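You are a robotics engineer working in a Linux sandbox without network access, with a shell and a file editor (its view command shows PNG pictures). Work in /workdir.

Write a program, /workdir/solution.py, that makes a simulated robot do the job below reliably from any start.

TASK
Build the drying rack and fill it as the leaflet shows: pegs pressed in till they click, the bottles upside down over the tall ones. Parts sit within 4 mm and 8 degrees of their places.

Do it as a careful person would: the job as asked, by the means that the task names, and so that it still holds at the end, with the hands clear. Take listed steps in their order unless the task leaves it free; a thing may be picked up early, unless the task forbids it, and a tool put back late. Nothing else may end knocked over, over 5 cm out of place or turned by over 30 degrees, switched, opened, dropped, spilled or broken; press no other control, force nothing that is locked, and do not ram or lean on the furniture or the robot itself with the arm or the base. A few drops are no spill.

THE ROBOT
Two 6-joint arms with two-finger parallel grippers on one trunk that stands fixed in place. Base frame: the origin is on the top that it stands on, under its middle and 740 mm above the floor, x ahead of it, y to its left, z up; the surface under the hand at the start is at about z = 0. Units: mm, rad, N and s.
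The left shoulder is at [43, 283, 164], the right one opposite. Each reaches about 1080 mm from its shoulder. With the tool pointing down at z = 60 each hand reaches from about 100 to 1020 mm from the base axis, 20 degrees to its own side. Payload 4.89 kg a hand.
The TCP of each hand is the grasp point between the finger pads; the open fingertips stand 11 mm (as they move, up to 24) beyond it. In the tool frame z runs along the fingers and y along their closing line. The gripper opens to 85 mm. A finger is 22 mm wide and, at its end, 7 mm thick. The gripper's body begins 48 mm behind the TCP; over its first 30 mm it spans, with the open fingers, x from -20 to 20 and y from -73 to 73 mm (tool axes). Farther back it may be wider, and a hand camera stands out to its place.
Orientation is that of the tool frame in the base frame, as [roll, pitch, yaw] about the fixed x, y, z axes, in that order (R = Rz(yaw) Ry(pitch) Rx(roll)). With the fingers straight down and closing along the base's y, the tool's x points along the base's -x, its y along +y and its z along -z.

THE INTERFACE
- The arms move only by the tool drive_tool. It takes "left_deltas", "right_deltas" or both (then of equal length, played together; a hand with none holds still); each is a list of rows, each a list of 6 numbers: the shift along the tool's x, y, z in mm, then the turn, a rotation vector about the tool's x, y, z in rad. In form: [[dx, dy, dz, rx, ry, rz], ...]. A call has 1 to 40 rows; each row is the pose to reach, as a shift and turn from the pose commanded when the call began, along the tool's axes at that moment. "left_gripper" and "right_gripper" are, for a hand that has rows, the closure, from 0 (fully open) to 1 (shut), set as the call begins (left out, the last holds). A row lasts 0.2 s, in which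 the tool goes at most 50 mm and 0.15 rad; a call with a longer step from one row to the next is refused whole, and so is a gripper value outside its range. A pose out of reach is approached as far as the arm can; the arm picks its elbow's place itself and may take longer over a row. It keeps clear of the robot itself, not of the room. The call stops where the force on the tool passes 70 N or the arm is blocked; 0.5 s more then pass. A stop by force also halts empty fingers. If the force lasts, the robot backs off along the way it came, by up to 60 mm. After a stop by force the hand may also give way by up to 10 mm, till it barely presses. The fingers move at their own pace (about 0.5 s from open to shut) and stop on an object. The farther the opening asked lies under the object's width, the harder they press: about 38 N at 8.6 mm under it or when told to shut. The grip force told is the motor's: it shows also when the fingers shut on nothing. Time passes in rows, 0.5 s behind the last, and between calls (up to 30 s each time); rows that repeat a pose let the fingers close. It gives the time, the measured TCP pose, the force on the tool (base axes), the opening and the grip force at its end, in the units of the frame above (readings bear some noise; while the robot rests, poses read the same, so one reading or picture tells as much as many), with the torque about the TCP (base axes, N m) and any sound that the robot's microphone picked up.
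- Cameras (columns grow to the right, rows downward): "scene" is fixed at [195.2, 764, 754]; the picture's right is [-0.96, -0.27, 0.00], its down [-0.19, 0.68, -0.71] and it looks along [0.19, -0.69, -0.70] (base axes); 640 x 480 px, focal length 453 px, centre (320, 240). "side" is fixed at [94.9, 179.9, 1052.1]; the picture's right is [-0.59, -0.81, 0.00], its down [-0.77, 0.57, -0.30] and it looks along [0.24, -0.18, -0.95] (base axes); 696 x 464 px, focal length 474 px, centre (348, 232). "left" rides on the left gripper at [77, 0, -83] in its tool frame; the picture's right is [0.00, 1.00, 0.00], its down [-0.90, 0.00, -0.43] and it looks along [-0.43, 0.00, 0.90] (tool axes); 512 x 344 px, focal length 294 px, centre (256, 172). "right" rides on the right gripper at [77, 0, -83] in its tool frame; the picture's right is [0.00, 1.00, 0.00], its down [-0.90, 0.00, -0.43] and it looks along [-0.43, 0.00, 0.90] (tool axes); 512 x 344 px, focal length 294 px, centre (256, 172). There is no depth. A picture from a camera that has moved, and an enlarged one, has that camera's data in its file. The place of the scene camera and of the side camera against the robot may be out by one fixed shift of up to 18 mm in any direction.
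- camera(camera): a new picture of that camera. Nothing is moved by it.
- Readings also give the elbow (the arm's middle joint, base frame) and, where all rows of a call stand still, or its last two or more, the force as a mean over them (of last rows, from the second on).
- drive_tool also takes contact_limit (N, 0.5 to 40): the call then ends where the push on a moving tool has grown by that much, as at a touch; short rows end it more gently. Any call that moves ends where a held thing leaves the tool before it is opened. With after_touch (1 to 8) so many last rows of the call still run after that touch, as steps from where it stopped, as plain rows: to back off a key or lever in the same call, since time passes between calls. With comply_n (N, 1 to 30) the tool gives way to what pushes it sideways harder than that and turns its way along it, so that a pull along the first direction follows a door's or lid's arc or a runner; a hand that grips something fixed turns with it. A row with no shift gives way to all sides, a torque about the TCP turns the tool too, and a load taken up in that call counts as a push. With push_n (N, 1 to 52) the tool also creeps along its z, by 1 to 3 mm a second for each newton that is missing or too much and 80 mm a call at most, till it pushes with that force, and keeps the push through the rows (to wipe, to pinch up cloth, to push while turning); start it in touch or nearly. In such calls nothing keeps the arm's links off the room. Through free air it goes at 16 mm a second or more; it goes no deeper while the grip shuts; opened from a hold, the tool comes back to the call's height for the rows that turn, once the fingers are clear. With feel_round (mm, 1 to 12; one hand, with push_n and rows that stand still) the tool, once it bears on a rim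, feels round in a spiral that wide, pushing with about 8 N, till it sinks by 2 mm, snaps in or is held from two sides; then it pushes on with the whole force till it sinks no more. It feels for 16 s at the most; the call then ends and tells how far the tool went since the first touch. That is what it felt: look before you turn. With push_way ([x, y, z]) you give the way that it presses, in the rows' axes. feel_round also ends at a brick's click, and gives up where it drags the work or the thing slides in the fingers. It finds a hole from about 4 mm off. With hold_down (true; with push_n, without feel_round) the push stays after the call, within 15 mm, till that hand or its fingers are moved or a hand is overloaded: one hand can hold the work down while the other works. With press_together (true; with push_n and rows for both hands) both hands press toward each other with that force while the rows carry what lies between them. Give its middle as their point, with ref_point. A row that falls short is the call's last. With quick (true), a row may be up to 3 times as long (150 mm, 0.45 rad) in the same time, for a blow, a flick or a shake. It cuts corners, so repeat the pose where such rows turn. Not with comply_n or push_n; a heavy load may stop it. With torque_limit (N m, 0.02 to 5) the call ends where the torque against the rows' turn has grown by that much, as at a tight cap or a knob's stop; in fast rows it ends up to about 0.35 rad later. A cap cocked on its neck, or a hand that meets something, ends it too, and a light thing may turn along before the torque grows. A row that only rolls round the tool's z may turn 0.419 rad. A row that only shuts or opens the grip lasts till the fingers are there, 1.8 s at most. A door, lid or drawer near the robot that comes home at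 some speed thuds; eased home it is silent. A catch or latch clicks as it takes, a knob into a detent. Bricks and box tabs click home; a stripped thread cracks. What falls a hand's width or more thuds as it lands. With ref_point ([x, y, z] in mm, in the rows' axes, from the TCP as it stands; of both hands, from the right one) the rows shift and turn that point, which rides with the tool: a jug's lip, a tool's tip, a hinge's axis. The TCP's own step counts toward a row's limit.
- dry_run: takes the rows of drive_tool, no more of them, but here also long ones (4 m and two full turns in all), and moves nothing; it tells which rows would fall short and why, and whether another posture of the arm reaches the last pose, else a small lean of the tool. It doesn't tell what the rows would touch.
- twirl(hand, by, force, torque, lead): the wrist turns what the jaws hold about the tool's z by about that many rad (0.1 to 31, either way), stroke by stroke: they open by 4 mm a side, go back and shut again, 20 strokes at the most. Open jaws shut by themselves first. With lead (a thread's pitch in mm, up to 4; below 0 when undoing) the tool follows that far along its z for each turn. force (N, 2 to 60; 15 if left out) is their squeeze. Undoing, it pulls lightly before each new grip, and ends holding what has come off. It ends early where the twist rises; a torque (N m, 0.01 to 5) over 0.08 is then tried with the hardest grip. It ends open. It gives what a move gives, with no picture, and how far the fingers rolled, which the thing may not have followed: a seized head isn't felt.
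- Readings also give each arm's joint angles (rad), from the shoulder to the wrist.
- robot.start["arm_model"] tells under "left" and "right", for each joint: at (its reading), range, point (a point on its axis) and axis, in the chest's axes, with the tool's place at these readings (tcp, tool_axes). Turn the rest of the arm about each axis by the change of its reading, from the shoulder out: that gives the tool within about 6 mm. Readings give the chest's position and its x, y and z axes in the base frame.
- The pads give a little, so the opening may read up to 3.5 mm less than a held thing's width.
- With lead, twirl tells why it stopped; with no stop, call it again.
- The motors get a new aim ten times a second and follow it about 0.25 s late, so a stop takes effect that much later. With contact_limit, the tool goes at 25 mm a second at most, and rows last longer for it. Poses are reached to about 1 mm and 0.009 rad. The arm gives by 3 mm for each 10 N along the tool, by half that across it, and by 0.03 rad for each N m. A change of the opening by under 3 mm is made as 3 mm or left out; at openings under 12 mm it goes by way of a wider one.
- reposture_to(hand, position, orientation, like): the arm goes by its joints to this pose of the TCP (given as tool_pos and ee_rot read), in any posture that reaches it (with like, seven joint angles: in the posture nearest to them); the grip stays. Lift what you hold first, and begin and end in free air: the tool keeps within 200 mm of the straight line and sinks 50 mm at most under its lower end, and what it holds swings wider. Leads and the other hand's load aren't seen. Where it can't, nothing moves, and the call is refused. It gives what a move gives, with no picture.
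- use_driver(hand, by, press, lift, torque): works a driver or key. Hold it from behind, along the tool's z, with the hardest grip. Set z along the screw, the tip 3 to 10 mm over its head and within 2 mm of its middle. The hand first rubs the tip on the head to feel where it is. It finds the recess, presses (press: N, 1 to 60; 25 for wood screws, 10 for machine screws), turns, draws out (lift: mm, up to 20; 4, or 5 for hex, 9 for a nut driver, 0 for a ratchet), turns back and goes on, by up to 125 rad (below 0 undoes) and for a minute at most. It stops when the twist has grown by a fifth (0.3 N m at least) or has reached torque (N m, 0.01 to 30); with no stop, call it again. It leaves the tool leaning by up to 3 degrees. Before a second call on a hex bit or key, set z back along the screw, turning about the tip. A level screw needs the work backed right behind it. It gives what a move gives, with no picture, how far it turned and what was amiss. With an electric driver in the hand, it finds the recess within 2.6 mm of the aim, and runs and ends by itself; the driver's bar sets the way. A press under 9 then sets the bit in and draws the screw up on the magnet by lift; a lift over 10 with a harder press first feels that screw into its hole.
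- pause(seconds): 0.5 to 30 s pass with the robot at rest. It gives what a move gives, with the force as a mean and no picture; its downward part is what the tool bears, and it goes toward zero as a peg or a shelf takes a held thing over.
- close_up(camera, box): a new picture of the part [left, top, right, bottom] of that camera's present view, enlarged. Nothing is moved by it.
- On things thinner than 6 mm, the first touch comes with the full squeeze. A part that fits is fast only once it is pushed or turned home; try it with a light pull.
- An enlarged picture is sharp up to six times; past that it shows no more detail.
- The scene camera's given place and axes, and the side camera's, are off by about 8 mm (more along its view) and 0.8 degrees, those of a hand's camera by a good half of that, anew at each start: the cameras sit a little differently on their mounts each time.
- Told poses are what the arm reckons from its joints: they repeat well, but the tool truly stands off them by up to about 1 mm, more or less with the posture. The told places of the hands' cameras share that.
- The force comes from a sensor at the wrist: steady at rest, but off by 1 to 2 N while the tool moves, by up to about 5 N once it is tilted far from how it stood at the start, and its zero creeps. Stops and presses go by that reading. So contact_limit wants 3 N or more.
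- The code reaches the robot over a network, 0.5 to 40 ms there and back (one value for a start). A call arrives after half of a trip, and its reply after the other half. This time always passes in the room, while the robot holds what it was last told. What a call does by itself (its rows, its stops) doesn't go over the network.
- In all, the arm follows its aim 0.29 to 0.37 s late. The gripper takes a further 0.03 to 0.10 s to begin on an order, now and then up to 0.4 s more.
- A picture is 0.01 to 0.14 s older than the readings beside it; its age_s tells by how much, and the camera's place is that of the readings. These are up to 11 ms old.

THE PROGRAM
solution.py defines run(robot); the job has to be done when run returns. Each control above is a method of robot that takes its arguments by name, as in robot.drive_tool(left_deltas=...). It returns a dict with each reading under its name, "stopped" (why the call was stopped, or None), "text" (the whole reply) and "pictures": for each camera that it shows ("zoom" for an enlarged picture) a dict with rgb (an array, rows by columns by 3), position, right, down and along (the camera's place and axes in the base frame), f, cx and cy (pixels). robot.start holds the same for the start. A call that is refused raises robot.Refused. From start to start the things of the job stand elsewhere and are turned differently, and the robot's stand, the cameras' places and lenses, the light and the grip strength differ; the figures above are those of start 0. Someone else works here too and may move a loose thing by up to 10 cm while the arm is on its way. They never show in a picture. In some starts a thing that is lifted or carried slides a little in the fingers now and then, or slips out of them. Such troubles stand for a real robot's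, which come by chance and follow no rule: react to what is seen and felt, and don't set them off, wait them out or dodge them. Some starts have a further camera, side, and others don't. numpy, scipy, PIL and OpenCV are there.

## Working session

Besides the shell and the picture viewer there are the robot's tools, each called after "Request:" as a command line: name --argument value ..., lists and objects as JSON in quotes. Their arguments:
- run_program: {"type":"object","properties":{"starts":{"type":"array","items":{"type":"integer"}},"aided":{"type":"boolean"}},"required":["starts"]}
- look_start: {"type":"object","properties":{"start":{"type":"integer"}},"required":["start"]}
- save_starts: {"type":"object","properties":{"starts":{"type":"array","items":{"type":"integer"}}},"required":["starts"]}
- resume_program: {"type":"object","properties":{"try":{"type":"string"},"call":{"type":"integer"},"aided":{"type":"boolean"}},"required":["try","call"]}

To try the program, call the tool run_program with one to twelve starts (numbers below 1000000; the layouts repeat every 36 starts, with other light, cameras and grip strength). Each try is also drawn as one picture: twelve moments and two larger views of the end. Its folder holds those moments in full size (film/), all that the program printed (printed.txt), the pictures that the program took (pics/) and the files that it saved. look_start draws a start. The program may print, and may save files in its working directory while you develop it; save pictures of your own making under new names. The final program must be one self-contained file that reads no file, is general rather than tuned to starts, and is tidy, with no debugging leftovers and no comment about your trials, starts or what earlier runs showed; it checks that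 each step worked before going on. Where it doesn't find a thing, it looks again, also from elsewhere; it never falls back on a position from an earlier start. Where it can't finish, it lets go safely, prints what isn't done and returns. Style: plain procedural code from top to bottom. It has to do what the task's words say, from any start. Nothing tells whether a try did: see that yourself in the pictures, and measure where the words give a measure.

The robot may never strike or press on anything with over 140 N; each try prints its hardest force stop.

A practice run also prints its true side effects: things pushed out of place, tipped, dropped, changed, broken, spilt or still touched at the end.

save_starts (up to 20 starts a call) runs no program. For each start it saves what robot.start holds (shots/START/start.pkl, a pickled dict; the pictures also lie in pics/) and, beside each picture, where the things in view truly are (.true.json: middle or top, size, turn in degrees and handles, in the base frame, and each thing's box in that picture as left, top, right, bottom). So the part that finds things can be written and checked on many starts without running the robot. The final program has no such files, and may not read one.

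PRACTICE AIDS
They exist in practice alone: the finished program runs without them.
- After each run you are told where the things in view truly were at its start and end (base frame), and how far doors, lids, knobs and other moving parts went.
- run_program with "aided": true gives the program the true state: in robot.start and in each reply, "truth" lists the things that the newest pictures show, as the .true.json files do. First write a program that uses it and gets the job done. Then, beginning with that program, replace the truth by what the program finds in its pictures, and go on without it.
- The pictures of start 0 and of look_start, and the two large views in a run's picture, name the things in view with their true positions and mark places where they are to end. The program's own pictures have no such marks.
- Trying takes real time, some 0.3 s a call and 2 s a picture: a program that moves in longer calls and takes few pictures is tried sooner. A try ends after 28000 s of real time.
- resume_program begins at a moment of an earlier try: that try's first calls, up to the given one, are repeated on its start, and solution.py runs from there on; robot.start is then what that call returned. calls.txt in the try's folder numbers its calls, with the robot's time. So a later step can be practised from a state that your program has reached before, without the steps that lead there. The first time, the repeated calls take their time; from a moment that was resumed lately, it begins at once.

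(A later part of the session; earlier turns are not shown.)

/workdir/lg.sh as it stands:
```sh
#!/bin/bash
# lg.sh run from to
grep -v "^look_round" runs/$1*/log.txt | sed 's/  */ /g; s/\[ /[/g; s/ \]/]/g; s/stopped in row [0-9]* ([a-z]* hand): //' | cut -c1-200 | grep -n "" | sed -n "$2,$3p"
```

Request:
run_program --starts '[4,6,12,9,0,19]' --aided true

```text
start 4: the program ran to its end; ended at 182 s after 250 calls; force stops 0; side effects: none; picture: runs/024_start4/film.png
truly, at the start (base frame, mm): white peg deck middle [428.0, 426.0, 24.0], turned 90.0 degrees; small blue bottle middle [467.0, 61.0, 62.0], turned -142.0 degrees; small blue bottle middle [377.0, -267.0, 62.0], turned -175.0 degrees; small blue bottle middle [455.0, -175.0, 62.0], turned 57.0 degrees; black collar middle [182.0, 451.0, 13.0], turned -102.0 degrees; orange seal middle [315.0, -50.0, 17.0], turned -90.0 degrees; black collar middle [299.0, 365.0, 15.0], turned -100.0 degrees; orange seal middle [315.0, -125.0, 17.0], turned -90.0 degrees; teal brush holder middle [214.0, -237.0, 37.0], turned 89.0 degrees; pink neck brush middle [382.0, -205.0, 70.0], turned -90.0 degrees; tall green peg middle [230.0, -40.0, 51.0], turned -90.0 degrees; tall green peg middle [230.0, -95.0, 51.0], turned -90.0 degrees; tall green peg middle [230.0, -150.0, 51.0], turned -90.0 degrees; short yellow peg middle [304.0, 507.0, 12.0], turned -9.0 degrees; short yellow peg middle [212.0, 398.0, 12.0], turned -72.0 degrees; short yellow peg middle [272.0, 428.0, 12.0], turned 71.0 degrees
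truly, at the end (base frame, mm): white peg deck middle [431.0, 426.0, 24.0], turned 90.0 degrees; small blue bottle middle [467.0, 61.0, 62.0], turned -142.0 degrees; small blue bottle middle [377.0, -267.0, 62.0], turned -175.0 degrees; small blue bottle middle [455.0, -175.0, 62.0], turned 57.0 degrees; black collar middle [182.0, 451.0, 13.0], turned -102.0 degrees; orange seal middle [315.0, -50.0, 17.0], turned -90.0 degrees; black collar middle [299.0, 365.0, 15.0], turned -100.0 degrees; orange seal middle [315.0, -125.0, 17.0], turned -90.0 degrees; teal brush holder middle [214.0, -237.0, 37.0], turned 89.0 degrees; pink neck brush middle [382.0, -205.0, 70.0], turned -90.0 degrees; tall green peg middle [230.0, -40.0, 51.0], turned -90.0 degrees; tall green peg middle [230.0, -95.0, 51.0], turned -90.0 degrees; tall green peg middle [230.0, -150.0, 51.0], turned -90.0 degrees; short yellow peg middle [304.0, 507.0, 12.0], turned -9.0 degrees; short yellow peg middle [212.0, 398.0, 12.0], turned -72.0 degrees; short yellow peg middle [272.0, 428.0, 12.0], turned 71.0 degrees
Trouble: the left arm was stopped: stopped in row 7 (left hand): the held thing left the tool; the commanded pose is now the measured one.
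Trouble: the deck has slipped out of the left hand.
Stopping: no deck was found that can be taken.
Not in place: deck, green peg, green peg, green peg, yellow peg, yellow peg, yellow peg, yellow peg, holder, collar, collar, seal, seal, bottle, bottle, bottle, brush.

start 6: the program ran to its end; ended at 1427 s after 1040 calls; force stops 0; side effects: none; picture: runs/024_start6/film.png
truly, at the start (base frame, mm): white peg deck middle [410.0, 300.0, 24.0], turned -90.0 degrees; small blue bottle middle [486.0, 21.0, 62.0], turned 96.0 degrees; small blue bottle middle [385.0, -228.0, 62.0], turned -174.0 degrees; small blue bottle middle [423.0, -437.0, 21.0], turned -171.0 degrees; black collar middle [281.0, 375.0, 15.0], turned -173.0 degrees; orange seal middle [315.0, -150.0, 17.0], turned -90.0 degrees; black collar middle [185.0, 30.0, 13.0], turned 143.0 degrees; orange seal middle [315.0, -225.0, 17.0], turned -90.0 degrees; teal brush holder middle [126.0, -244.0, 31.0], turned -91.0 degrees; pink neck brush middle [382.0, -305.0, 70.0], turned -90.0 degrees; tall green peg middle [230.0, -140.0, 51.0], turned -90.0 degrees; tall green peg middle [230.0, -195.0, 51.0], turned -90.0 degrees; tall green peg middle [230.0, -250.0, 51.0], turned -90.0 degrees; short yellow peg middle [236.0, 320.0, 12.0], turned -60.0 degrees; short yellow peg middle [196.0, 399.0, 12.0], turned 107.0 degrees; short yellow peg middle [228.0, 367.0, 12.0], turned 61.0 degrees
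truly, at the end (base frame, mm): white peg deck middle [322.0, 28.0, 36.0], turned -89.0 degrees; small blue bottle middle [361.0, 113.0, 79.0], turned 69.0 degrees; small blue bottle middle [362.0, 56.0, 79.0], turned -141.0 degrees; small blue bottle middle [363.0, -4.0, 79.0], turned -119.0 degrees; black collar middle [278.0, 55.0, 32.0], turned 128.0 degrees; orange seal middle [280.0, 1.0, 26.0], turned -49.0 degrees; black collar middle [280.0, 109.0, 32.0], turned 160.0 degrees; orange seal middle [282.0, -53.0, 26.0], turned -72.0 degrees; teal brush holder middle [363.0, -57.0, 54.0], turned -60.0 degrees; pink neck brush middle [364.0, -56.0, 91.0], turned -44.0 degrees; tall green peg middle [362.0, 55.0, 67.0], turned -77.0 degrees; tall green peg middle [362.0, -3.0, 67.0], turned -60.0 degrees; short yellow peg middle [281.0, 0.0, 48.0], turned -61.0 degrees; short yellow peg middle [280.0, 54.0, 48.0], turned -131.0 degrees; short yellow peg middle [281.0, -54.0, 48.0], turned -8.0 degrees; short yellow peg middle [279.0, 108.0, 48.0], turned -8.0 degrees
Trouble: the yellow peg was missed by the fingers.
Trouble: the collar is no longer where it was.
Trouble: the seal has slipped out of the right hand.
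Trouble: the right arm was stopped: stopped in row 3 (right hand): the held thing left the tool; the commanded pose is now the measured one.
Trouble: the seal has slipped out of the right hand.
Trouble: the bottle lies otherwise than it seemed.
The rack is built and filled.

start 12: the program crashed; ended at 680 s after 594 calls; force stops 0; side effects: none; picture: runs/024_start12/film.png
truly, at the start (base frame, mm): white peg deck middle [410.0, 350.0, 24.0], turned -90.0 degrees; small blue bottle middle [470.0, 101.0, 62.0], turned 175.0 degrees; small blue bottle middle [437.0, -174.0, 62.0], turned -135.0 degrees; small blue bottle middle [468.0, -301.0, 62.0], turned 173.0 degrees; black collar middle [298.0, 346.0, 15.0], turned -96.0 degrees; orange seal middle [315.0, -100.0, 17.0], turned -90.0 degrees; black collar middle [275.0, 276.0, 15.0], turned 100.0 degrees; orange seal middle [315.0, -175.0, 17.0], turned -90.0 degrees; teal brush holder middle [255.0, -275.0, 37.0], turned -104.0 degrees; pink neck brush middle [382.0, -255.0, 70.0], turned -90.0 degrees; tall green peg middle [230.0, -90.0, 51.0], turned -90.0 degrees; tall green peg middle [230.0, -145.0, 51.0], turned -90.0 degrees; tall green peg middle [230.0, -200.0, 51.0], turned -90.0 degrees; short yellow peg middle [163.0, 388.0, 6.0], turned -3.0 degrees; short yellow peg middle [263.0, 464.0, 12.0], turned -51.0 degrees; short yellow peg middle [195.0, 353.0, 12.0], turned 130.0 degrees
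truly, at the end (base frame, mm): white peg deck middle [318.0, 79.0, 36.0], turned -90.0 degrees; small blue bottle middle [469.0, 99.0, 62.0], turned 175.0 degrees; small blue bottle middle [436.0, -176.0, 62.0], turned -135.0 degrees; small blue bottle middle [467.0, -303.0, 62.0], turned 173.0 degrees; black collar middle [297.0, 345.0, 15.0], turned -96.0 degrees; orange seal middle [314.0, -102.0, 17.0], turned -90.0 degrees; black collar middle [274.0, 275.0, 15.0], turned 100.0 degrees; orange seal middle [314.0, -177.0, 17.0], turned -90.0 degrees; teal brush holder middle [254.0, -277.0, 37.0], turned -104.0 degrees; pink neck brush middle [381.0, -257.0, 70.0], turned -90.0 degrees; tall green peg middle [357.0, 163.0, 67.0], turned -75.0 degrees; tall green peg middle [357.0, 105.0, 67.0], turned -74.0 degrees; tall green peg middle [358.0, 47.0, 67.0], turned -75.0 degrees; short yellow peg middle [163.0, 388.0, 6.0], turned -3.0 degrees; short yellow peg middle [278.0, 51.0, 49.0], turned 118.0 degrees; short yellow peg middle [276.0, 106.0, 48.0], turned -118.0 degrees
Traceback (most recent call last):
  File "solution.py", line 2003, in run
    _run(Spy(robot))
    ~~~~^^^^^^^^^^^^
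  File "solution.py", line 1914, in run
    build()
    ~~~~~^^
  File "solution.py", line 1901, in build
    install(STEPS)
    ~~~~~~~^^^^^^^
  File "solution.py", line 1870, in install
    attempt(advance, *step)
    ~~~~~~~^^^^^^^^^^^^^^^^
  File "solution.py", line 1969, in g
    r = f(*a, **k)
  File "solution.py", line 1846, in attempt
    step(*arguments)
    ~~~~^^^^^^^^^^^^
  File "solution.py", line 1828, in advance
    return take(kind, seat)
  File "solution.py", line 1969, in g
    r = f(*a, **k)
  File "solution.py", line 1588, in take
    thing, way = choose_with_care(kind, seat)
                 ~~~~~~~~~~~~~~~~^^^^^^^^^^^^
  File "solution.py", line 1571, in choose_with_care
    thing, way = choose(kind, place_for(kind, seat))
                 ~~~~~~^^^^^^^^^^^^^^^^^^^^^^^^^^^^^
  File "solution.py", line 1557, in choose
    way = plan(thing, target)
  File "solution.py", line 1969, in g
    r = f(*a, **k)
  File "solution.py", line 1317, in plan
    ways = ways_to_take(thing, 8, by_ends) + ways_to_take(thing, 4.5, by_ends)
           ~~~~~~~~~~~~^^^^^^^^^^^^^^^^^^^
  File "solution.py", line 1216, in ways_to_take
    cramped = 0.4 * np.maximum(6 - distances(apply(poses, corners_out), FEET).min(1), 0) + (play_room < 8)
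                                   ~~~~~~~~~^^^^^^^^^^^^^^^^^^^^^^^^^^^^^^^^^
  File "solution.py", line 276, in distances
    low, high = points.reshape(-1, 3).min(0), points.reshape(-1, 3).max(0)
                ~~~~~~~~~~~~~~~~~~~~~~~~~^^^
ValueError: zero-size array to reduction operation minimum which has no identity

start 9: the program crashed; ended at 683 s after 495 calls; force stops 0; side effects: none; picture: runs/024_start9/film.png
truly, at the start (base frame, mm): white peg deck middle [410.0, 350.0, 24.0], turned -90.0 degrees; small blue bottle middle [472.0, 2.0, 62.0], turned -102.0 degrees; small blue bottle middle [438.0, -299.0, 62.0], turned 101.0 degrees; small blue bottle middle [249.0, -395.0, 21.0], turned -4.0 degrees; black collar middle [257.0, 375.0, 15.0], turned 86.0 degrees; orange seal middle [315.0, -100.0, 17.0], turned -90.0 degrees; black collar middle [201.0, 175.0, 15.0], turned 4.0 degrees; orange seal middle [315.0, -175.0, 17.0], turned -90.0 degrees; teal brush holder middle [146.0, -271.0, 16.0], turned -97.0 degrees; pink neck brush middle [382.0, -255.0, 70.0], turned -90.0 degrees; tall green peg middle [230.0, -90.0, 51.0], turned -90.0 degrees; tall green peg middle [230.0, -145.0, 51.0], turned -90.0 degrees; tall green peg middle [230.0, -200.0, 51.0], turned -90.0 degrees; short yellow peg middle [167.0, 382.0, 6.0], turned -102.0 degrees; short yellow peg middle [203.0, 361.0, 12.0], turned -62.0 degrees; short yellow peg middle [278.0, 452.0, 12.0], turned -63.0 degrees
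truly, at the end (base frame, mm): white peg deck middle [321.0, 76.0, 36.0], turned -89.0 degrees; small blue bottle middle [473.0, 0.0, 62.0], turned -102.0 degrees; small blue bottle middle [439.0, -301.0, 62.0], turned 101.0 degrees; small blue bottle middle [249.0, -395.0, 21.0], turned -4.0 degrees; black collar middle [257.0, 373.0, 15.0], turned 86.0 degrees; orange seal middle [316.0, -102.0, 17.0], turned -90.0 degrees; black collar middle [201.0, 173.0, 15.0], turned 4.0 degrees; orange seal middle [316.0, -177.0, 17.0], turned -90.0 degrees; teal brush holder middle [146.0, -271.0, 16.0], turned -97.0 degrees; pink neck brush middle [383.0, -257.0, 70.0], turned -90.0 degrees; tall green peg middle [359.0, 161.0, 67.0], turned -74.0 degrees; tall green peg middle [360.0, 103.0, 67.0], turned -74.0 degrees; tall green peg middle [361.0, 44.0, 67.0], turned -76.0 degrees; short yellow peg middle [167.0, 382.0, 6.0], turned -102.0 degrees; short yellow peg middle [278.0, 103.0, 48.0], turned -139.0 degrees; short yellow peg middle [279.0, 49.0, 48.0], turned 41.0 degrees
Trouble: the yellow peg was missed by the fingers.
Trouble: the yellow peg was missed by the fingers.
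Traceback (most recent call last):
  File "solution.py", line 2003, in run
    _run(Spy(robot))
    ~~~~^^^^^^^^^^^^
  File "solution.py", line 1914, in run
    build()
    ~~~~~^^
  File "solution.py", line 1901, in build
    install(STEPS)
    ~~~~~~~^^^^^^^
  File "solution.py", line 1870, in install
    attempt(advance, *step)
    ~~~~~~~^^^^^^^^^^^^^^^^
  File "solution.py", line 1969, in g
    r = f(*a, **k)
  File "solution.py", line 1846, in attempt
    step(*arguments)
    ~~~~^^^^^^^^^^^^
  File "solution.py", line 1828, in advance
    return take(kind, seat)
  File "solution.py", line 1969, in g
    r = f(*a, **k)
  File "solution.py", line 1588, in take
    thing, way = choose_with_care(kind, seat)
                 ~~~~~~~~~~~~~~~~^^^^^^^^^^^^
  File "solution.py", line 1571, in choose_with_care
    thing, way = choose(kind, place_for(kind, seat))
                 ~~~~~~^^^^^^^^^^^^^^^^^^^^^^^^^^^^^
  File "solution.py", line 1557, in choose
    way = plan(thing, target)
  File "solution.py", line 1969, in g
    r = f(*a, **k)
  File "solution.py", line 1317, in plan
    ways = ways_to_take(thing, 8, by_ends) + ways_to_take(thing, 4.5, by_ends)
           ~~~~~~~~~~~~^^^^^^^^^^^^^^^^^^^
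  File "solution.py", line 1216, in ways_to_take
    cramped = 0.4 * np.maximum(6 - distances(apply(poses, corners_out), FEET).min(1), 0) + (play_room < 8)
                                   ~~~~~~~~~^^^^^^^^^^^^^^^^^^^^^^^^^^^^^^^^^
  File "solution.py", line 276, in distances
    low, high = points.reshape(-1, 3).min(0), points.reshape(-1, 3).max(0)
                ~~~~~~~~~~~~~~~~~~~~~~~~~^^^
ValueError: zero-size array to reduction operation minimum which has no identity

start 0: the program crashed; ended at 650 s after 526 calls; force stops 0; side effects: none; picture: runs/024_start0/film.png
truly, at the start (base frame, mm): white peg deck middle [419.0, 346.0, 24.0], turned -104.0 degrees; small blue bottle middle [408.0, -98.0, 62.0], turned 25.0 degrees; small blue bottle middle [431.0, -179.0, 62.0], turned -141.0 degrees; small blue bottle middle [485.0, -287.0, 62.0], turned -132.0 degrees; black collar middle [267.0, 405.0, 15.0], turned 81.0 degrees; orange seal middle [315.0, -100.0, 17.0], turned -90.0 degrees; black collar middle [187.0, 74.0, 13.0], turned 50.0 degrees; orange seal middle [315.0, -175.0, 17.0], turned -90.0 degrees; teal brush holder middle [138.0, -273.0, 31.0], turned 107.0 degrees; pink neck brush middle [382.0, -255.0, 70.0], turned -90.0 degrees; tall green peg middle [230.0, -90.0, 51.0], turned -90.0 degrees; tall green peg middle [230.0, -145.0, 51.0], turned -90.0 degrees; tall green peg middle [230.0, -200.0, 51.0], turned -90.0 degrees; short yellow peg middle [140.0, 319.0, 6.0], turned -157.0 degrees; short yellow peg middle [232.0, 458.0, 12.0], turned 54.0 degrees; short yellow peg middle [177.0, 404.0, 6.0], turned 82.0 degrees
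truly, at the end (base frame, mm): white peg deck middle [322.0, 81.0, 36.0], turned -90.0 degrees; small blue bottle middle [408.0, -99.0, 62.0], turned 26.0 degrees; small blue bottle middle [431.0, -180.0, 62.0], turned -141.0 degrees; small blue bottle middle [485.0, -288.0, 62.0], turned -132.0 degrees; black collar middle [267.0, 404.0, 15.0], turned 81.0 degrees; orange seal middle [315.0, -101.0, 17.0], turned -90.0 degrees; black collar middle [186.0, 73.0, 13.0], turned 49.0 degrees; orange seal middle [315.0, -176.0, 17.0], turned -90.0 degrees; teal brush holder middle [138.0, -273.0, 31.0], turned 107.0 degrees; pink neck brush middle [382.0, -256.0, 70.0], turned -90.0 degrees; tall green peg middle [362.0, 165.0, 67.0], turned -75.0 degrees; tall green peg middle [362.0, 107.0, 67.0], turned -75.0 degrees; tall green peg middle [363.0, 49.0, 67.0], turned -77.0 degrees; short yellow peg middle [280.0, 108.0, 48.0], turned -3.0 degrees; short yellow peg middle [281.0, 53.0, 48.0], turned 48.0 degrees; short yellow peg middle [158.0, 493.0, 7.0], turned 172.0 degrees
Trouble: the yellow peg is no longer where it was.
Trouble: the right arm fell short of its goal.
Traceback (most recent call last):
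  File "solution.py", line 2003, in run
    _run(Spy(robot))
    ~~~~^^^^^^^^^^^^
  File "solution.py", line 1914, in run
    build()
    ~~~~~^^
  File "solution.py", line 1901, in build
    install(STEPS)
    ~~~~~~~^^^^^^^
  File "solution.py", line 1870, in install
    attempt(advance, *step)
    ~~~~~~~^^^^^^^^^^^^^^^^
  File "solution.py", line 1969, in g
    r = f(*a, **k)
  File "solution.py", line 1846, in attempt
    step(*arguments)
    ~~~~^^^^^^^^^^^^
  File "solution.py", line 1828, in advance
    return take(kind, seat)
  File "solution.py", line 1969, in g
    r = f(*a, **k)
  File "solution.py", line 1588, in take
    thing, way = choose_with_care(kind, seat)
                 ~~~~~~~~~~~~~~~~^^^^^^^^^^^^
  File "solution.py", line 1571, in choose_with_care
    thing, way = choose(kind, place_for(kind, seat))
                 ~~~~~~^^^^^^^^^^^^^^^^^^^^^^^^^^^^^
  File "solution.py", line 1557, in choose
    way = plan(thing, target)
  File "solution.py", line 1969, in g
    r = f(*a, **k)
  File "solution.py", line 1317, in plan
    ways = ways_to_take(thing, 8, by_ends) + ways_to_take(thing, 4.5, by_ends)
           ~~~~~~~~~~~~^^^^^^^^^^^^^^^^^^^
  File "solution.py", line 1216, in ways_to_take
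    cramped = 0.4 * np.maximum(6 - distances(apply(poses, corners_out), FEET).min(1), 0) + (play_room < 8)
                                   ~~~~~~~~~^^^^^^^^^^^^^^^^^^^^^^^^^^^^^^^^^
  File "solution.py", line 276, in distances
    low, high = points.reshape(-1, 3).min(0), points.reshape(-1, 3).max(0)
                ~~~~~~~~~~~~~~~~~~~~~~~~~^^^
ValueError: zero-size array to reduction operation minimum which has no identity

start 19: the program ran to its end; ended at 1210 s after 974 calls; force stops 0; side effects: none; picture: runs/024_start19/film.png
truly, at the start (base frame, mm): white peg deck middle [410.0, 250.0, 24.0], turned -90.0 degrees; small blue bottle middle [472.0, -117.0, 62.0], turned -20.0 degrees; small blue bottle middle [323.0, -332.0, 62.0], turned -179.0 degrees; small blue bottle middle [389.0, -302.0, 62.0], turned -171.0 degrees; black collar middle [163.0, 272.0, 9.0], turned 92.0 degrees; orange seal middle [315.0, -200.0, 17.0], turned -90.0 degrees; black collar middle [186.0, 386.0, 12.0], turned -84.0 degrees; orange seal middle [315.0, -275.0, 17.0], turned -90.0 degrees; teal brush holder middle [73.0, -306.0, 31.0], turned -134.0 degrees; pink neck brush middle [382.0, -355.0, 70.0], turned -90.0 degrees; tall green peg middle [230.0, -190.0, 51.0], turned -90.0 degrees; tall green peg middle [230.0, -245.0, 51.0], turned -90.0 degrees; tall green peg middle [230.0, -300.0, 51.0], turned -90.0 degrees; short yellow peg middle [254.0, 371.0, 12.0], turned -82.0 degrees; short yellow peg middle [296.0, 327.0, 12.0], turned 46.0 degrees; short yellow peg middle [291.0, 372.0, 12.0], turned 4.0 degrees
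truly, at the end (base frame, mm): white peg deck middle [322.0, -20.0, 36.0], turned -89.0 degrees; small blue bottle middle [472.0, -117.0, 62.0], turned -20.0 degrees; small blue bottle middle [323.0, -332.0, 62.0], turned -179.0 degrees; small blue bottle middle [389.0, -302.0, 62.0], turned -170.0 degrees; black collar middle [279.0, 61.0, 32.0], turned 93.0 degrees; orange seal middle [280.0, -47.0, 26.0], turned -44.0 degrees; black collar middle [280.0, 6.0, 32.0], turned -144.0 degrees; orange seal middle [276.0, -102.0, 26.0], turned -89.0 degrees; teal brush holder middle [363.0, -104.0, 54.0], turned -102.0 degrees; pink neck brush middle [382.0, -355.0, 70.0], turned -90.0 degrees; tall green peg middle [361.0, 65.0, 67.0], turned -74.0 degrees; tall green peg middle [362.0, 7.0, 67.0], turned -59.0 degrees; tall green peg middle [363.0, -52.0, 67.0], turned -75.0 degrees; short yellow peg middle [280.0, -47.0, 48.0], turned 125.0 degrees; short yellow peg middle [280.0, 7.0, 48.0], turned 80.0 degrees; short yellow peg middle [281.0, -101.0, 48.0], turned -16.0 degrees
Trouble: the green peg lies otherwise than it seemed.
Trouble: the green peg is no longer where it was.
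Trouble: something is in the way to the yellow peg.
Trouble: the collar lies otherwise than it seemed.
Trouble: the collar is no longer where it was.
Trouble: the seal has slipped out of the left hand.
Trouble: the right arm was stopped: stopped in row 6 (right hand): the held thing left the tool; the commanded pose is now the measured one.
Trouble: the seal has slipped out of the right hand.
Trouble: the seal has slipped out of the right hand.
Trouble: the right arm was stopped: stopped in row 6 (right hand): the held thing left the tool; the commanded pose is now the measured one.
Trouble: the seal has slipped out of the right hand.
Trouble: the right arm was stopped: stopped in row 6 (right hand): the held thing left the tool; the commanded pose is now the measured one.
Trouble: the seal has slipped out of the right hand.
Trouble: the left arm was stopped: stopped in row 6 (left hand): the held thing left the tool; the commanded pose is now the measured one.
Trouble: the seal has slipped out of the left hand.
aborted too many troubles
```

```bash
cd /workdir; ./lg.sh 024_start4 1 70 | grep -v "fit calibrate deck v\[[0-9]*\] "
```

```text
1: scan v0 left {'deck': 1}
2: scan v1 right {'deck': 1}
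3:take ['deck', (0, 0)] #10 t7
4: plan deck [428.09 418.86 25.22] z[-0.01 0. 1.] m0.92: left put lean 0 pitch 0 grip [0. 1.8 33.18] open 16.4
5:calibrate ['left'] #10 t7
6: fit calibrate deck v[2, 3, 4, 5] [427.33 426.19 11.86] d[-0.76 7.33 -13.36] 0.7deg m0.90 s1.00 [3.76 2.54 14.32 -0.01 0.33 -0.03]
11: fit measure_tray tray v[6] [319.66 130.36 0.] d[-0.02 6.48 0.] 0.0deg m0.97 s1.00 
12: scan v7 left {'yellow peg': 3, 'collar': 1, 'deck': 1}
13: plan deck [427.63 426.27 11.74] z[0. 0. 1.] m0.86: left put lean 0 pitch 0 grip [0. 1.8 33.18] open 16.4
14: scan v8 left {'yellow peg': 3, 'collar': 2, 'deck': 1}
15: fit take deck v[9] [427.69 426.08 11.56] d[0.09 -0.09 -0.08] 0.2deg m0.90 s0.71 
16: fit take deck v[7, 9] [427.62 426.15 11.66] d[0.03 -0.01 0.02] 0.0deg m0.86 s0.95 
17: fit take deck v[10] [427.87 425.85 11.45] d[0.25 -0.3 -0.22] 0.2deg m0.88 s0.65 
18: fit take deck v[7, 9, 10] [427.7 426.05 11.61] d[0.07 -0.1 -0.05] 0.0deg m0.86 s0.95 
19: close left True err [0.34 0.22 -0.02] gap 8.0 grip 35.7 F [0.2, -0.1, 1.1]
20: #63 left {} pos [429.5 425.7 159.7] F [0.2 -0.3 -0.1] gap 0.0 grip 28.2 | the held thing left the tool; the commanded pose is now the measured one
21:!! Trouble: the left arm was stopped: the held thing left the tool; the commanded pose is now the measured one. #63
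22:!! Trouble: the deck has slipped out of the left hand. #63
23:survey [] #63 t57
24: scan v11 left {'yellow peg': 4, 'collar': 1, 'deck': 1}
25:take ['deck', (0, 0)] #68 t59
26: plan deck [429.4 426.51 12.5] z[0.01 0. 1.] m0.91: None
27: scan v12 left {'yellow peg': 4, 'collar': 1, 'deck': 1}
28: plan deck [429.39 426.53 12.52] z[0.01 0. 1.] m0.91: None
29: scan v13 left {'yellow peg': 4, 'collar': 1, 'deck': 1}
30: plan deck [429.89 426.9 12.92] z[0.01 -0. 1.] m0.88: None
31: scan v14 left {'yellow peg': 4, 'collar': 1, 'deck': 1}
32: plan deck [429.2 426.06 12.2] z[0.01 0. 1.] m0.90: None
33: scan v15 left {'yellow peg': 4, 'collar': 1}
34: scan v16 left {'yellow peg': 4, 'collar': 1}
35: scan v17 left {'yellow peg': 4, 'collar': 1}
36: scan v18 right {'yellow peg': 4, 'collar': 1}
37: scan v19 right {'yellow peg': 4, 'collar': 1}
38: scan v20 right {'yellow peg': 4, 'collar': 1}
39: scan v21 right {'yellow peg': 4, 'collar': 1}
40: scan v22 right {'yellow peg': 4, 'collar': 1}
41: scan v23 right {'yellow peg': 4, 'collar': 1}
42: scan v24 left {'yellow peg': 4, 'collar': 1, 'deck': 1}
43: plan deck [429.99 426.58 11.61] z[0.01 -0. 1.] m0.94: None
44: scan v25 left {'yellow peg': 4, 'collar': 1, 'deck': 1}
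45: plan deck [429.91 426.99 11.45] z[0. -0. 1.] m0.94: None
46: scan v26 left {'yellow peg': 4, 'collar': 2, 'deck': 1}
47: plan deck [430.44 426.48 11.25] z[0. -0.01 1.] m0.92: None
48: scan v27 left {'green peg': 2, 'yellow peg': 4, 'collar': 2, 'seal': 2, 'bottle': 1, 'brush': 1, 'deck': 1}
49: plan deck [432.5 428.94 10.98] z[0. -0.01 1.] m0.83: None
50: scan v28 left {'green peg': 2, 'yellow peg': 4, 'collar': 2, 'seal': 2, 'bottle': 1, 'brush': 1}
51: scan v29 left {'green peg': 2, 'yellow peg': 4, 'collar': 2, 'seal': 2, 'bottle': 1, 'brush': 1}
52: scan v30 right {'green peg': 2, 'yellow peg': 4, 'collar': 2, 'seal': 2, 'bottle': 1, 'brush': 1}
53: scan v31 right {'green peg': 2, 'yellow peg': 4, 'collar': 2, 'seal': 2, 'bottle': 1, 'brush': 1, 'deck': 1}
54: plan deck [441.18 426.58 4.34] z[0.01 -0. 1.] m0.83: None
55: scan v32 right {'green peg': 2, 'yellow peg': 4, 'collar': 2, 'seal': 2, 'bottle': 1, 'brush': 1}
56: scan v33 right {'green peg': 2, 'yellow peg': 4, 'collar': 2, 'seal': 2, 'bottle': 1, 'brush': 1}
57: scan v34 right {'green peg': 2, 'yellow peg': 4, 'collar': 2, 'seal': 2, 'bottle': 1, 'brush': 1}
58: scan v35 right {'green peg': 2, 'yellow peg': 4, 'collar': 2, 'seal': 2, 'bottle': 1, 'brush': 1}
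59: scan v36 left {'green peg': 3, 'yellow peg': 4, 'collar': 2, 'seal': 2, 'bottle': 1, 'brush': 1, 'deck': 1}
60: plan deck [430.05 426.38 11.26] z[0. -0.01 1.] m0.76: None
61: scan v37 left {'green peg': 3, 'yellow peg': 4, 'collar': 2, 'seal': 2, 'brush': 1, 'deck': 1}
62: plan deck [430.41 426.71 11.38] z[-0. -0. 1.] m0.74: None
63: scan v38 left {'green peg': 3, 'yellow peg': 4, 'collar': 2, 'seal': 2, 'brush': 1, 'deck': 1}
64: plan deck [430.17 426.06 11.9] z[0. -0. 1.] m0.76: None
65: scan v39 left {'green peg': 3, 'yellow peg': 4, 'collar': 2, 'seal': 2}
66: scan v40 left {'green peg': 3, 'yellow peg': 4, 'collar': 2, 'seal': 2}
67: scan v41 left {'green peg': 3, 'yellow peg': 4, 'collar': 1, 'seal': 2}
68: scan v42 right {'green peg': 3, 'yellow peg': 4, 'collar': 1, 'seal': 2}
69: scan v43 right {'green peg': 3, 'yellow peg': 4, 'collar': 1, 'seal': 2}
70: scan v44 right {'green peg': 3, 'yellow peg': 4, 'collar': 1, 'seal': 2}
```

```bash
cd /workdir && n=$(grep -n "checkpoint 10" runs/024_start19/log.txt | cut -d: -f1); ./lg.sh 024_start19 $n 700 | grep -v "scan v\|^[0-9]*:survey\|fit take"; echo; n=$(grep -n "checkpoint 10" runs/024_start6/log.txt | cut -d: -f1); ./lg.sh 024_start6 $n $((n+85)) | grep -v "scan v\|^[0-9]*:survey\|fit take"
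```

```text
330:checkpoint 10 call 664 time 916.7
331:take ['seal', (-42, -27)] #664 t917
332: plan seal [314.79 -200.27 16.61] z[-0.02 0. 1.] m0.88: right put lean 1 pitch 0 grip [0. 0. 13.47] open 47.4
334: plan seal [314.62 -200.67 16.47] z[-0.01 -0.01 1.] m0.80: right put lean 1 pitch 0 grip [0. 0. 13.47] open 47.4
340: close right True err [0.55 0.29 0.29] gap 26.4 grip 3.3 F [0.2, 0.2, 0.1]
341:put ['right', (-42, -27)] #684 t941
342: fit refit_deck deck v[120] [319.47 -20.33 23.63] d[-1.09 -0.19 -0.01] 0.0deg m0.70 s0.56 
343: fit refit_deck deck v[120] [319.7 -20.24 22.81] d[-0.86 -0.1 -0.83] 0.6deg m0.74 s0.56 
344: let go at [278.15 -47.86 33.02] tilt 0.4 lean 0 F [0.1, 0.7, 0.0]
345: fit refit_deck deck v[121] [319.38 -20.51 23.62] d[-0.1 -0.19 -0.02] 0.0deg m0.80 s0.58 
346: fit refit_deck deck v[121] [319.6 -20.29 23.17] d[0.12 0.04 -0.46] 0.5deg m0.85 s0.59 
347: fit is_seated seal v[121] [277.81 -48.22 26.64] d[-0.08 0.07 0.02] 0.0deg m0.81 s0.88 
348: seated seal (-42, -27) True
349:checkpoint 11 call 702 time 962.1
350:take ['seal', (-42, -81)] #702 t962
351: plan seal [315.9 -276.53 18.09] z[-0. 0. 1.] m0.84: left put lean 30 pitch 30 grip [-1.5 0. 16.87] open 47.4
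353: plan seal [315.57 -275.49 19.05] z[0. -0.01 1.] m0.79: right put lean 15 pitch 15 grip [0.26 0. 20.5] open 47.4
355: plan seal [315.09 -275.89 17.98] z[0. 0.01 1.] m0.86: left put lean 30 pitch 30 grip [-0.5 0. 15.6] open 47.4
357: plan seal [315.31 -275.97 17.57] z[0. 0.01 1.] m0.83: left put lean 15 pitch 15 grip [0.78 0. 21.37] open 47.4
363: close left True err [-0.63 -0.48 -2.02] gap 26.4 grip 3.7 F [-0.8, 1.6, 4.7]
364:put ['left', (-42, -81)] #733 t1002
365: fit refit_deck deck v[128] [319.45 -20.04 23.6] d[0.07 0.47 -0.02] 0.0deg m0.83 s0.61 
366: fit refit_deck deck v[128] [319.71 -19.96 23.41] d[0.33 0.56 -0.2] 0.6deg m0.89 s0.61 
367:!! Trouble: the seal has slipped out of the left hand. #743
370:take ['seal', (-42, -81)] #749 t1022
371: plan seal [275.84 -104.64 26.74] z[0.01 -0.04 1.] m0.92: right put lean 2 pitch 0 grip [0. 0. 21.47] open 47.4
373: plan seal [276.34 -104.5 26.45] z[-0.01 -0.01 1.] m0.82: None
375: plan seal [275.38 -104.98 26.7] z[-0. -0.03 1.] m0.90: right put lean 2 pitch 0 grip [0. 0. 21.47] open 47.4
377: plan seal [276.47 -104.8 26.78] z[-0.02 -0. 1.] m0.67: right put lean 1 pitch 0 grip [0. 0. 21.47] open 47.4
383: close right True err [-0.35 0.46 -0.48] gap 38.7 grip 41.6 F [-0.4, 0.0, 1.3]
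384: #780 right {} pos [275.5 -105. 137.4] F [-0.3 0.7 0.] gap 27.2 grip 0.1 | the held thing left the tool; the commanded pose is now the measured one
385:!! Trouble: the right arm was stopped: the held thing left the tool; the commanded pose is now the measured one. #780
386:!! Trouble: the seal has slipped out of the right hand. #780
389:take ['seal', (-42, -81)] #785 t1058
390: plan seal [273.78 -105.77 26.67] z[-0.03 -0.01 1.] m0.91: right put lean 2 pitch 0 grip [0. 0. 20.47] open 47.4
392: plan seal [273.53 -105.84 27.87] z[0. 0.01 1.] m0.90: right put lean 1 pitch 0 grip [0. 0. 18.47] open 47.4
398: #803 right {'contact_limit': 5.0} pos [274.1 -105.3 47.7] F [0.1 0.4 1.2] gap 48.0 grip 0.2 | touch
399: close right True err [-0.34 -0.55 -6.86] gap 27.2 grip 1.8 F [-0.9, -0.3, 13.0]
400:!! Trouble: the seal has slipped out of the right hand. #805
403:take ['seal', (-42, -81)] #810 t1083
404: plan seal [277.47 -105.6 26.41] z[0. -0.04 1.] m0.91: None
406: plan seal [277.35 -105.68 26.49] z[0. -0.05 1.] m0.88: None
408: plan seal [276.42 -106.44 26.39] z[0.02 -0.01 1.] m0.91: right put lean 1 pitch 0 grip [0. 0. 21.47] open 47.4
410: plan seal [276.52 -104.43 24.92] z[0.01 -0.02 1.] m0.63: None
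412: plan seal [277.89 -105.81 26.53] z[0.01 -0.02 1.] m0.90: right put lean 1 pitch 0 grip [0. 0. 21.47] open 47.4
414: plan seal [278.42 -105.79 28.76] z[-0.02 -0. 1.] m0.85: right put lean 1 pitch 0 grip [0. 0. 19.47] open 47.4
420: close right True err [-0.28 0.42 -0.74] gap 40.0 grip 38.8 F [0.5, 0.5, 3.4]
421: #850 right {} pos [277.1 -106. 135.3] F [-0.2 0.3 -0.1] gap 26.4 grip 0.0 | the held thing left the tool; the commanded pose is now the measured one
422:!! Trouble: the right arm was stopped: the held thing left the tool; the commanded pose is now the measured one. #850
423:!! Trouble: the seal has slipped out of the right hand. #850
426:take ['seal', (-42, -81)] #855 t1119
427: plan seal [275.95 -104.54 26.81] z[-0.03 -0.03 1.] m0.89: None
429: plan seal [275.54 -104.57 26.83] z[-0.03 -0.02 1.] m0.88: None
431: plan seal [275.37 -105.21 27.1] z[0.05 -0.02 1.] m0.91: right put lean 3 pitch 0 grip [0. 0. 20.47] open 47.4
433: plan seal [275.51 -103.57 25.55] z[0.01 -0.02 1.] m0.64: None
435: plan seal [276.36 -104.6 26.51] z[0.03 -0.02 1.] m0.89: right put lean 2 pitch 0 grip [0. 0. 21.47] open 47.4
437: plan seal [276.51 -103.6 26.72] z[-0. -0.01 1.] m0.76: None
439: plan seal [276.85 -104.52 26.61] z[0.05 -0.02 1.] m0.91: right put lean 3 pitch 0 grip [0. 0. 21.47] open 47.4
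441: plan seal [277.47 -104.47 28.58] z[-0.01 0.01 1.] m0.85: left put lean 1 pitch 0 grip [0. 0. 19.47] open 47.4
443: plan seal [275.88 -102.93 25.41] z[0.01 0.01 1.] m0.85: None
445: plan seal [276.5 -104.46 26.23] z[0.03 -0.03 1.] m0.93: right put lean 2 pitch 0 grip [0. 0. 21.47] open 47.4
451: close right True err [-0.5 -0.39 -1.06] gap 38.4 grip 41.2 F [-0.3, -0.6, 3.9]
452: #913 right {} pos [275.1 -104.2 137.3] F [-0.1 0. 0.] gap 27.2 grip 0.1 | the held thing left the tool; the commanded pose is now the measured one
453:!! Trouble: the right arm was stopped: the held thing left the tool; the commanded pose is now the measured one. #913
454:!! Trouble: the seal has slipped out of the right hand. #913
457:take ['seal', (-42, -81)] #918 t1167
458: plan seal [278.84 -104.38 26.71] z[-0.03 -0.04 1.] m0.91: left put lean 3 pitch 0 grip [0. 0. 21.47] open 43.9
460: plan seal [278.97 -103.81 24.19] z[-0.01 0.03 1.] m0.84: None
462: plan seal [278.55 -104.33 26.75] z[-0.02 -0.04 1.] m0.88: left put lean 2 pitch 0 grip [0. 0. 21.47] open 43.9
464: plan seal [278.98 -103.74 23.8] z[-0.02 0.02 1.] m0.87: None
466: plan seal [278.93 -104.25 26.98] z[-0.01 -0.04 1.] m0.87: left put lean 2 pitch 0 grip [0. 0. 20.47] open 43.9
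468: plan seal [279.11 -103.62 24.13] z[-0. 0.03 1.] m0.82: None
470: plan seal [278.86 -104.41 26.74] z[-0.02 -0.03 1.] m0.88: left put lean 2 pitch 0 grip [0. 0. 21.47] open 43.9
472: plan seal [279.09 -103.84 24.14] z[-0.01 0.03 1.] m0.83: None
474: plan seal [278.69 -104.27 26.9] z[-0.02 -0.03 1.] m0.89: left put lean 2 pitch 0 grip [0. 0. 21.47] open 43.9
480: close left True err [0.75 -0.13 -0.5] gap 38.4 grip 41.5 F [0.5, 0.1, 1.0]
481: #974 left {} pos [278.5 -98.7 135.7] F [-0.2 0.4 0.5] gap 26.9 grip 0.0 | the held thing left the tool; the commanded pose is now the measured one
482:!! Trouble: the left arm was stopped: the held thing left the tool; the commanded pose is now the measured one. #974
483:!! Trouble: the seal has slipped out of the left hand. #974
484:!! aborted too many troubles #974
485:end 974 1209.6

340:checkpoint 10 call 698 time 976.5
341:take ['seal', (-42, -27)] #698 t976
342: plan seal [315.79 -152.06 16.56] z[0.01 0.03 1.] m0.84: right put lean 16 pitch 15 grip [-0.26 0. 17.44] open 47.4
344: plan seal [315.59 -152.1 16.85] z[-0.02 -0.01 1.] m0.85: right put lean 14 pitch 15 grip [-0.26 0. 17.44] open 47.4
350: close right True err [0.24 -0.66 -0.64] gap 25.5 grip 5.6 F [1.3, -2.7, 0.8]
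351:!! Trouble: the seal has slipped out of the right hand. #716
354:take ['seal', (-42, -27)] #721 t999
355: plan seal [315.67 -151.14 18.73] z[0.03 -0. 1.] m0.88: right put lean 2 pitch 0 grip [0. 0. 10.47] open 47.4
357: plan seal [315.87 -151.17 17.12] z[0.02 0.01 1.] m0.85: right put lean 1 pitch 0 grip [0. 0. 14.47] open 47.4
363: close right True err [0.04 -1.07 -1.13] gap 27.9 grip 2.6 F [0.3, -0.6, 0.5]
364:put ['right', (-42, -27)] #741 t1027
365: fit refit_deck deck v[128] [321.62 27.25 23.65] d[-0.51 -0.39 0.] 0.0deg m0.75 s0.58 
366: fit refit_deck deck v[128] [321.53 27.23 23.88] d[-0.59 -0.41 0.24] 0.0deg m0.75 s0.58 
367: let go at [280.02 0.26 32.4] tilt 0.1 lean 0 F [0.2, -0.1, 0.1]
368: fit refit_deck deck v[129] [321.65 27.48 23.66] d[0.03 0.22 0.01] 0.0deg m0.84 s0.60 
369: fit refit_deck deck v[129] [321.49 27.44 24.28] d[-0.13 0.19 0.63] 0.2deg m0.84 s0.60 
370: fit is_seated seal v[129] [279.93 0.16 26.66] d[-0.04 0.18 0.] 0.0deg m0.86 s0.89 
371: seated seal (-42, -27) True
372:checkpoint 11 call 760 time 1050.1
373:take ['seal', (-42, -81)] #760 t1050
374: plan seal [315.45 -226.79 16.99] z[-0. 0.02 1.] m0.88: right put lean 15 pitch 15 grip [0.26 0. 17.44] open 47.4
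376: plan seal [315.26 -226.92 17.04] z[-0.01 0.01 1.] m0.87: right put lean 16 pitch 15 grip [0.78 0. 16.37] open 47.4
382: close right True err [-0.28 -0.52 -0.32] gap 26.4 grip 9.6 F [-1.6, -4.1, 0.6]
383: #780 right {} pos [311.6 -225.9 67.4] F [0. -0.5 -0.5] gap 27.5 grip 0.0 | the held thing left the tool; the commanded pose is now the measured one
384:!! Trouble: the right arm was stopped: the held thing left the tool; the commanded pose is now the measured one. #780
385:!! Trouble: the seal has slipped out of the right hand. #780
388:take ['seal', (-42, -81)] #786 t1080
389: plan seal [315.7 -226.64 18.22] z[0.01 0. 1.] m0.88: right put lean 1 pitch 0 grip [0. 0. 19.47] open 47.4
391: plan seal [315.84 -226.65 16.73] z[0.01 0.03 1.] m0.86: left put lean 15 pitch 15 grip [0.26 0. 17.44] open 47.4
393: plan seal [316.05 -226.67 16.98] z[-0.01 0.03 1.] m0.88: left put lean 16 pitch 15 grip [0.26 0. 17.44] open 47.4
399: close left True err [0.07 -0.1 -1.02] gap 27.5 grip 2.4 F [-1.3, 0.3, 1.2]
400:put ['left', (-42, -81)] #812 t1109
401: fit refit_deck deck v[140] [322.61 28.01 23.66] d[0.96 0.54 -0.] 0.0deg m0.88 s0.59 
402: fit refit_deck deck v[140] [322.49 28.02 23.9] d[0.85 0.54 0.24] 0.5deg m0.89 s0.59 
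403: let go at [282.08 -53.28 32.32] tilt 0.1 lean 14 F [-0.5, 0.3, 0.1]
404: fit refit_deck deck v[141] [322.68 28.12 23.65] d[0.07 0.11 -0.] 0.0deg m0.86 s0.58 
405: fit refit_deck deck v[141] [322.4 28.09 24.17] d[-0.21 0.08 0.52] 0.6deg m0.88 s0.59 
406: fit is_seated seal v[141] [281.61 -53.13 26.67] d[-0.23 0.34 0.01] 0.0deg m0.90 s0.89 
407: seated seal (-42, -81) True
408:checkpoint 12 call 830 time 1129.0
409:take ['bottle', (40, 84)] #830 t1129
410: plan bottle [483.22 22.64 62.76] z[0.05 -0.03 -1.] m0.53: left hand over lean 3 pitch 180 grip [0. 0. 20.84] open 52.0
412: plan bottle [484.3 21.91 65.68] z[0.01 -0.01 -1.] m0.60: left hand over lean 0 pitch 180 grip [0. 0. 20.84] open 52.0
418:!! Trouble: the bottle lies otherwise than it seemed. #843
419:take ['bottle', (40, 84)] #843 t1144
420: plan bottle [487.03 19.41 63.03] z[0. -0. -1.] m0.66: left hand over lean 0 pitch 180 grip [0. 0. 20.84] open 52.0
422: plan bottle [487.35 19.1 62.22] z[-0. 0. -1.] m0.78: left hand over lean 0 pitch 180 grip [0. 0. 20.84] open 52.0
```

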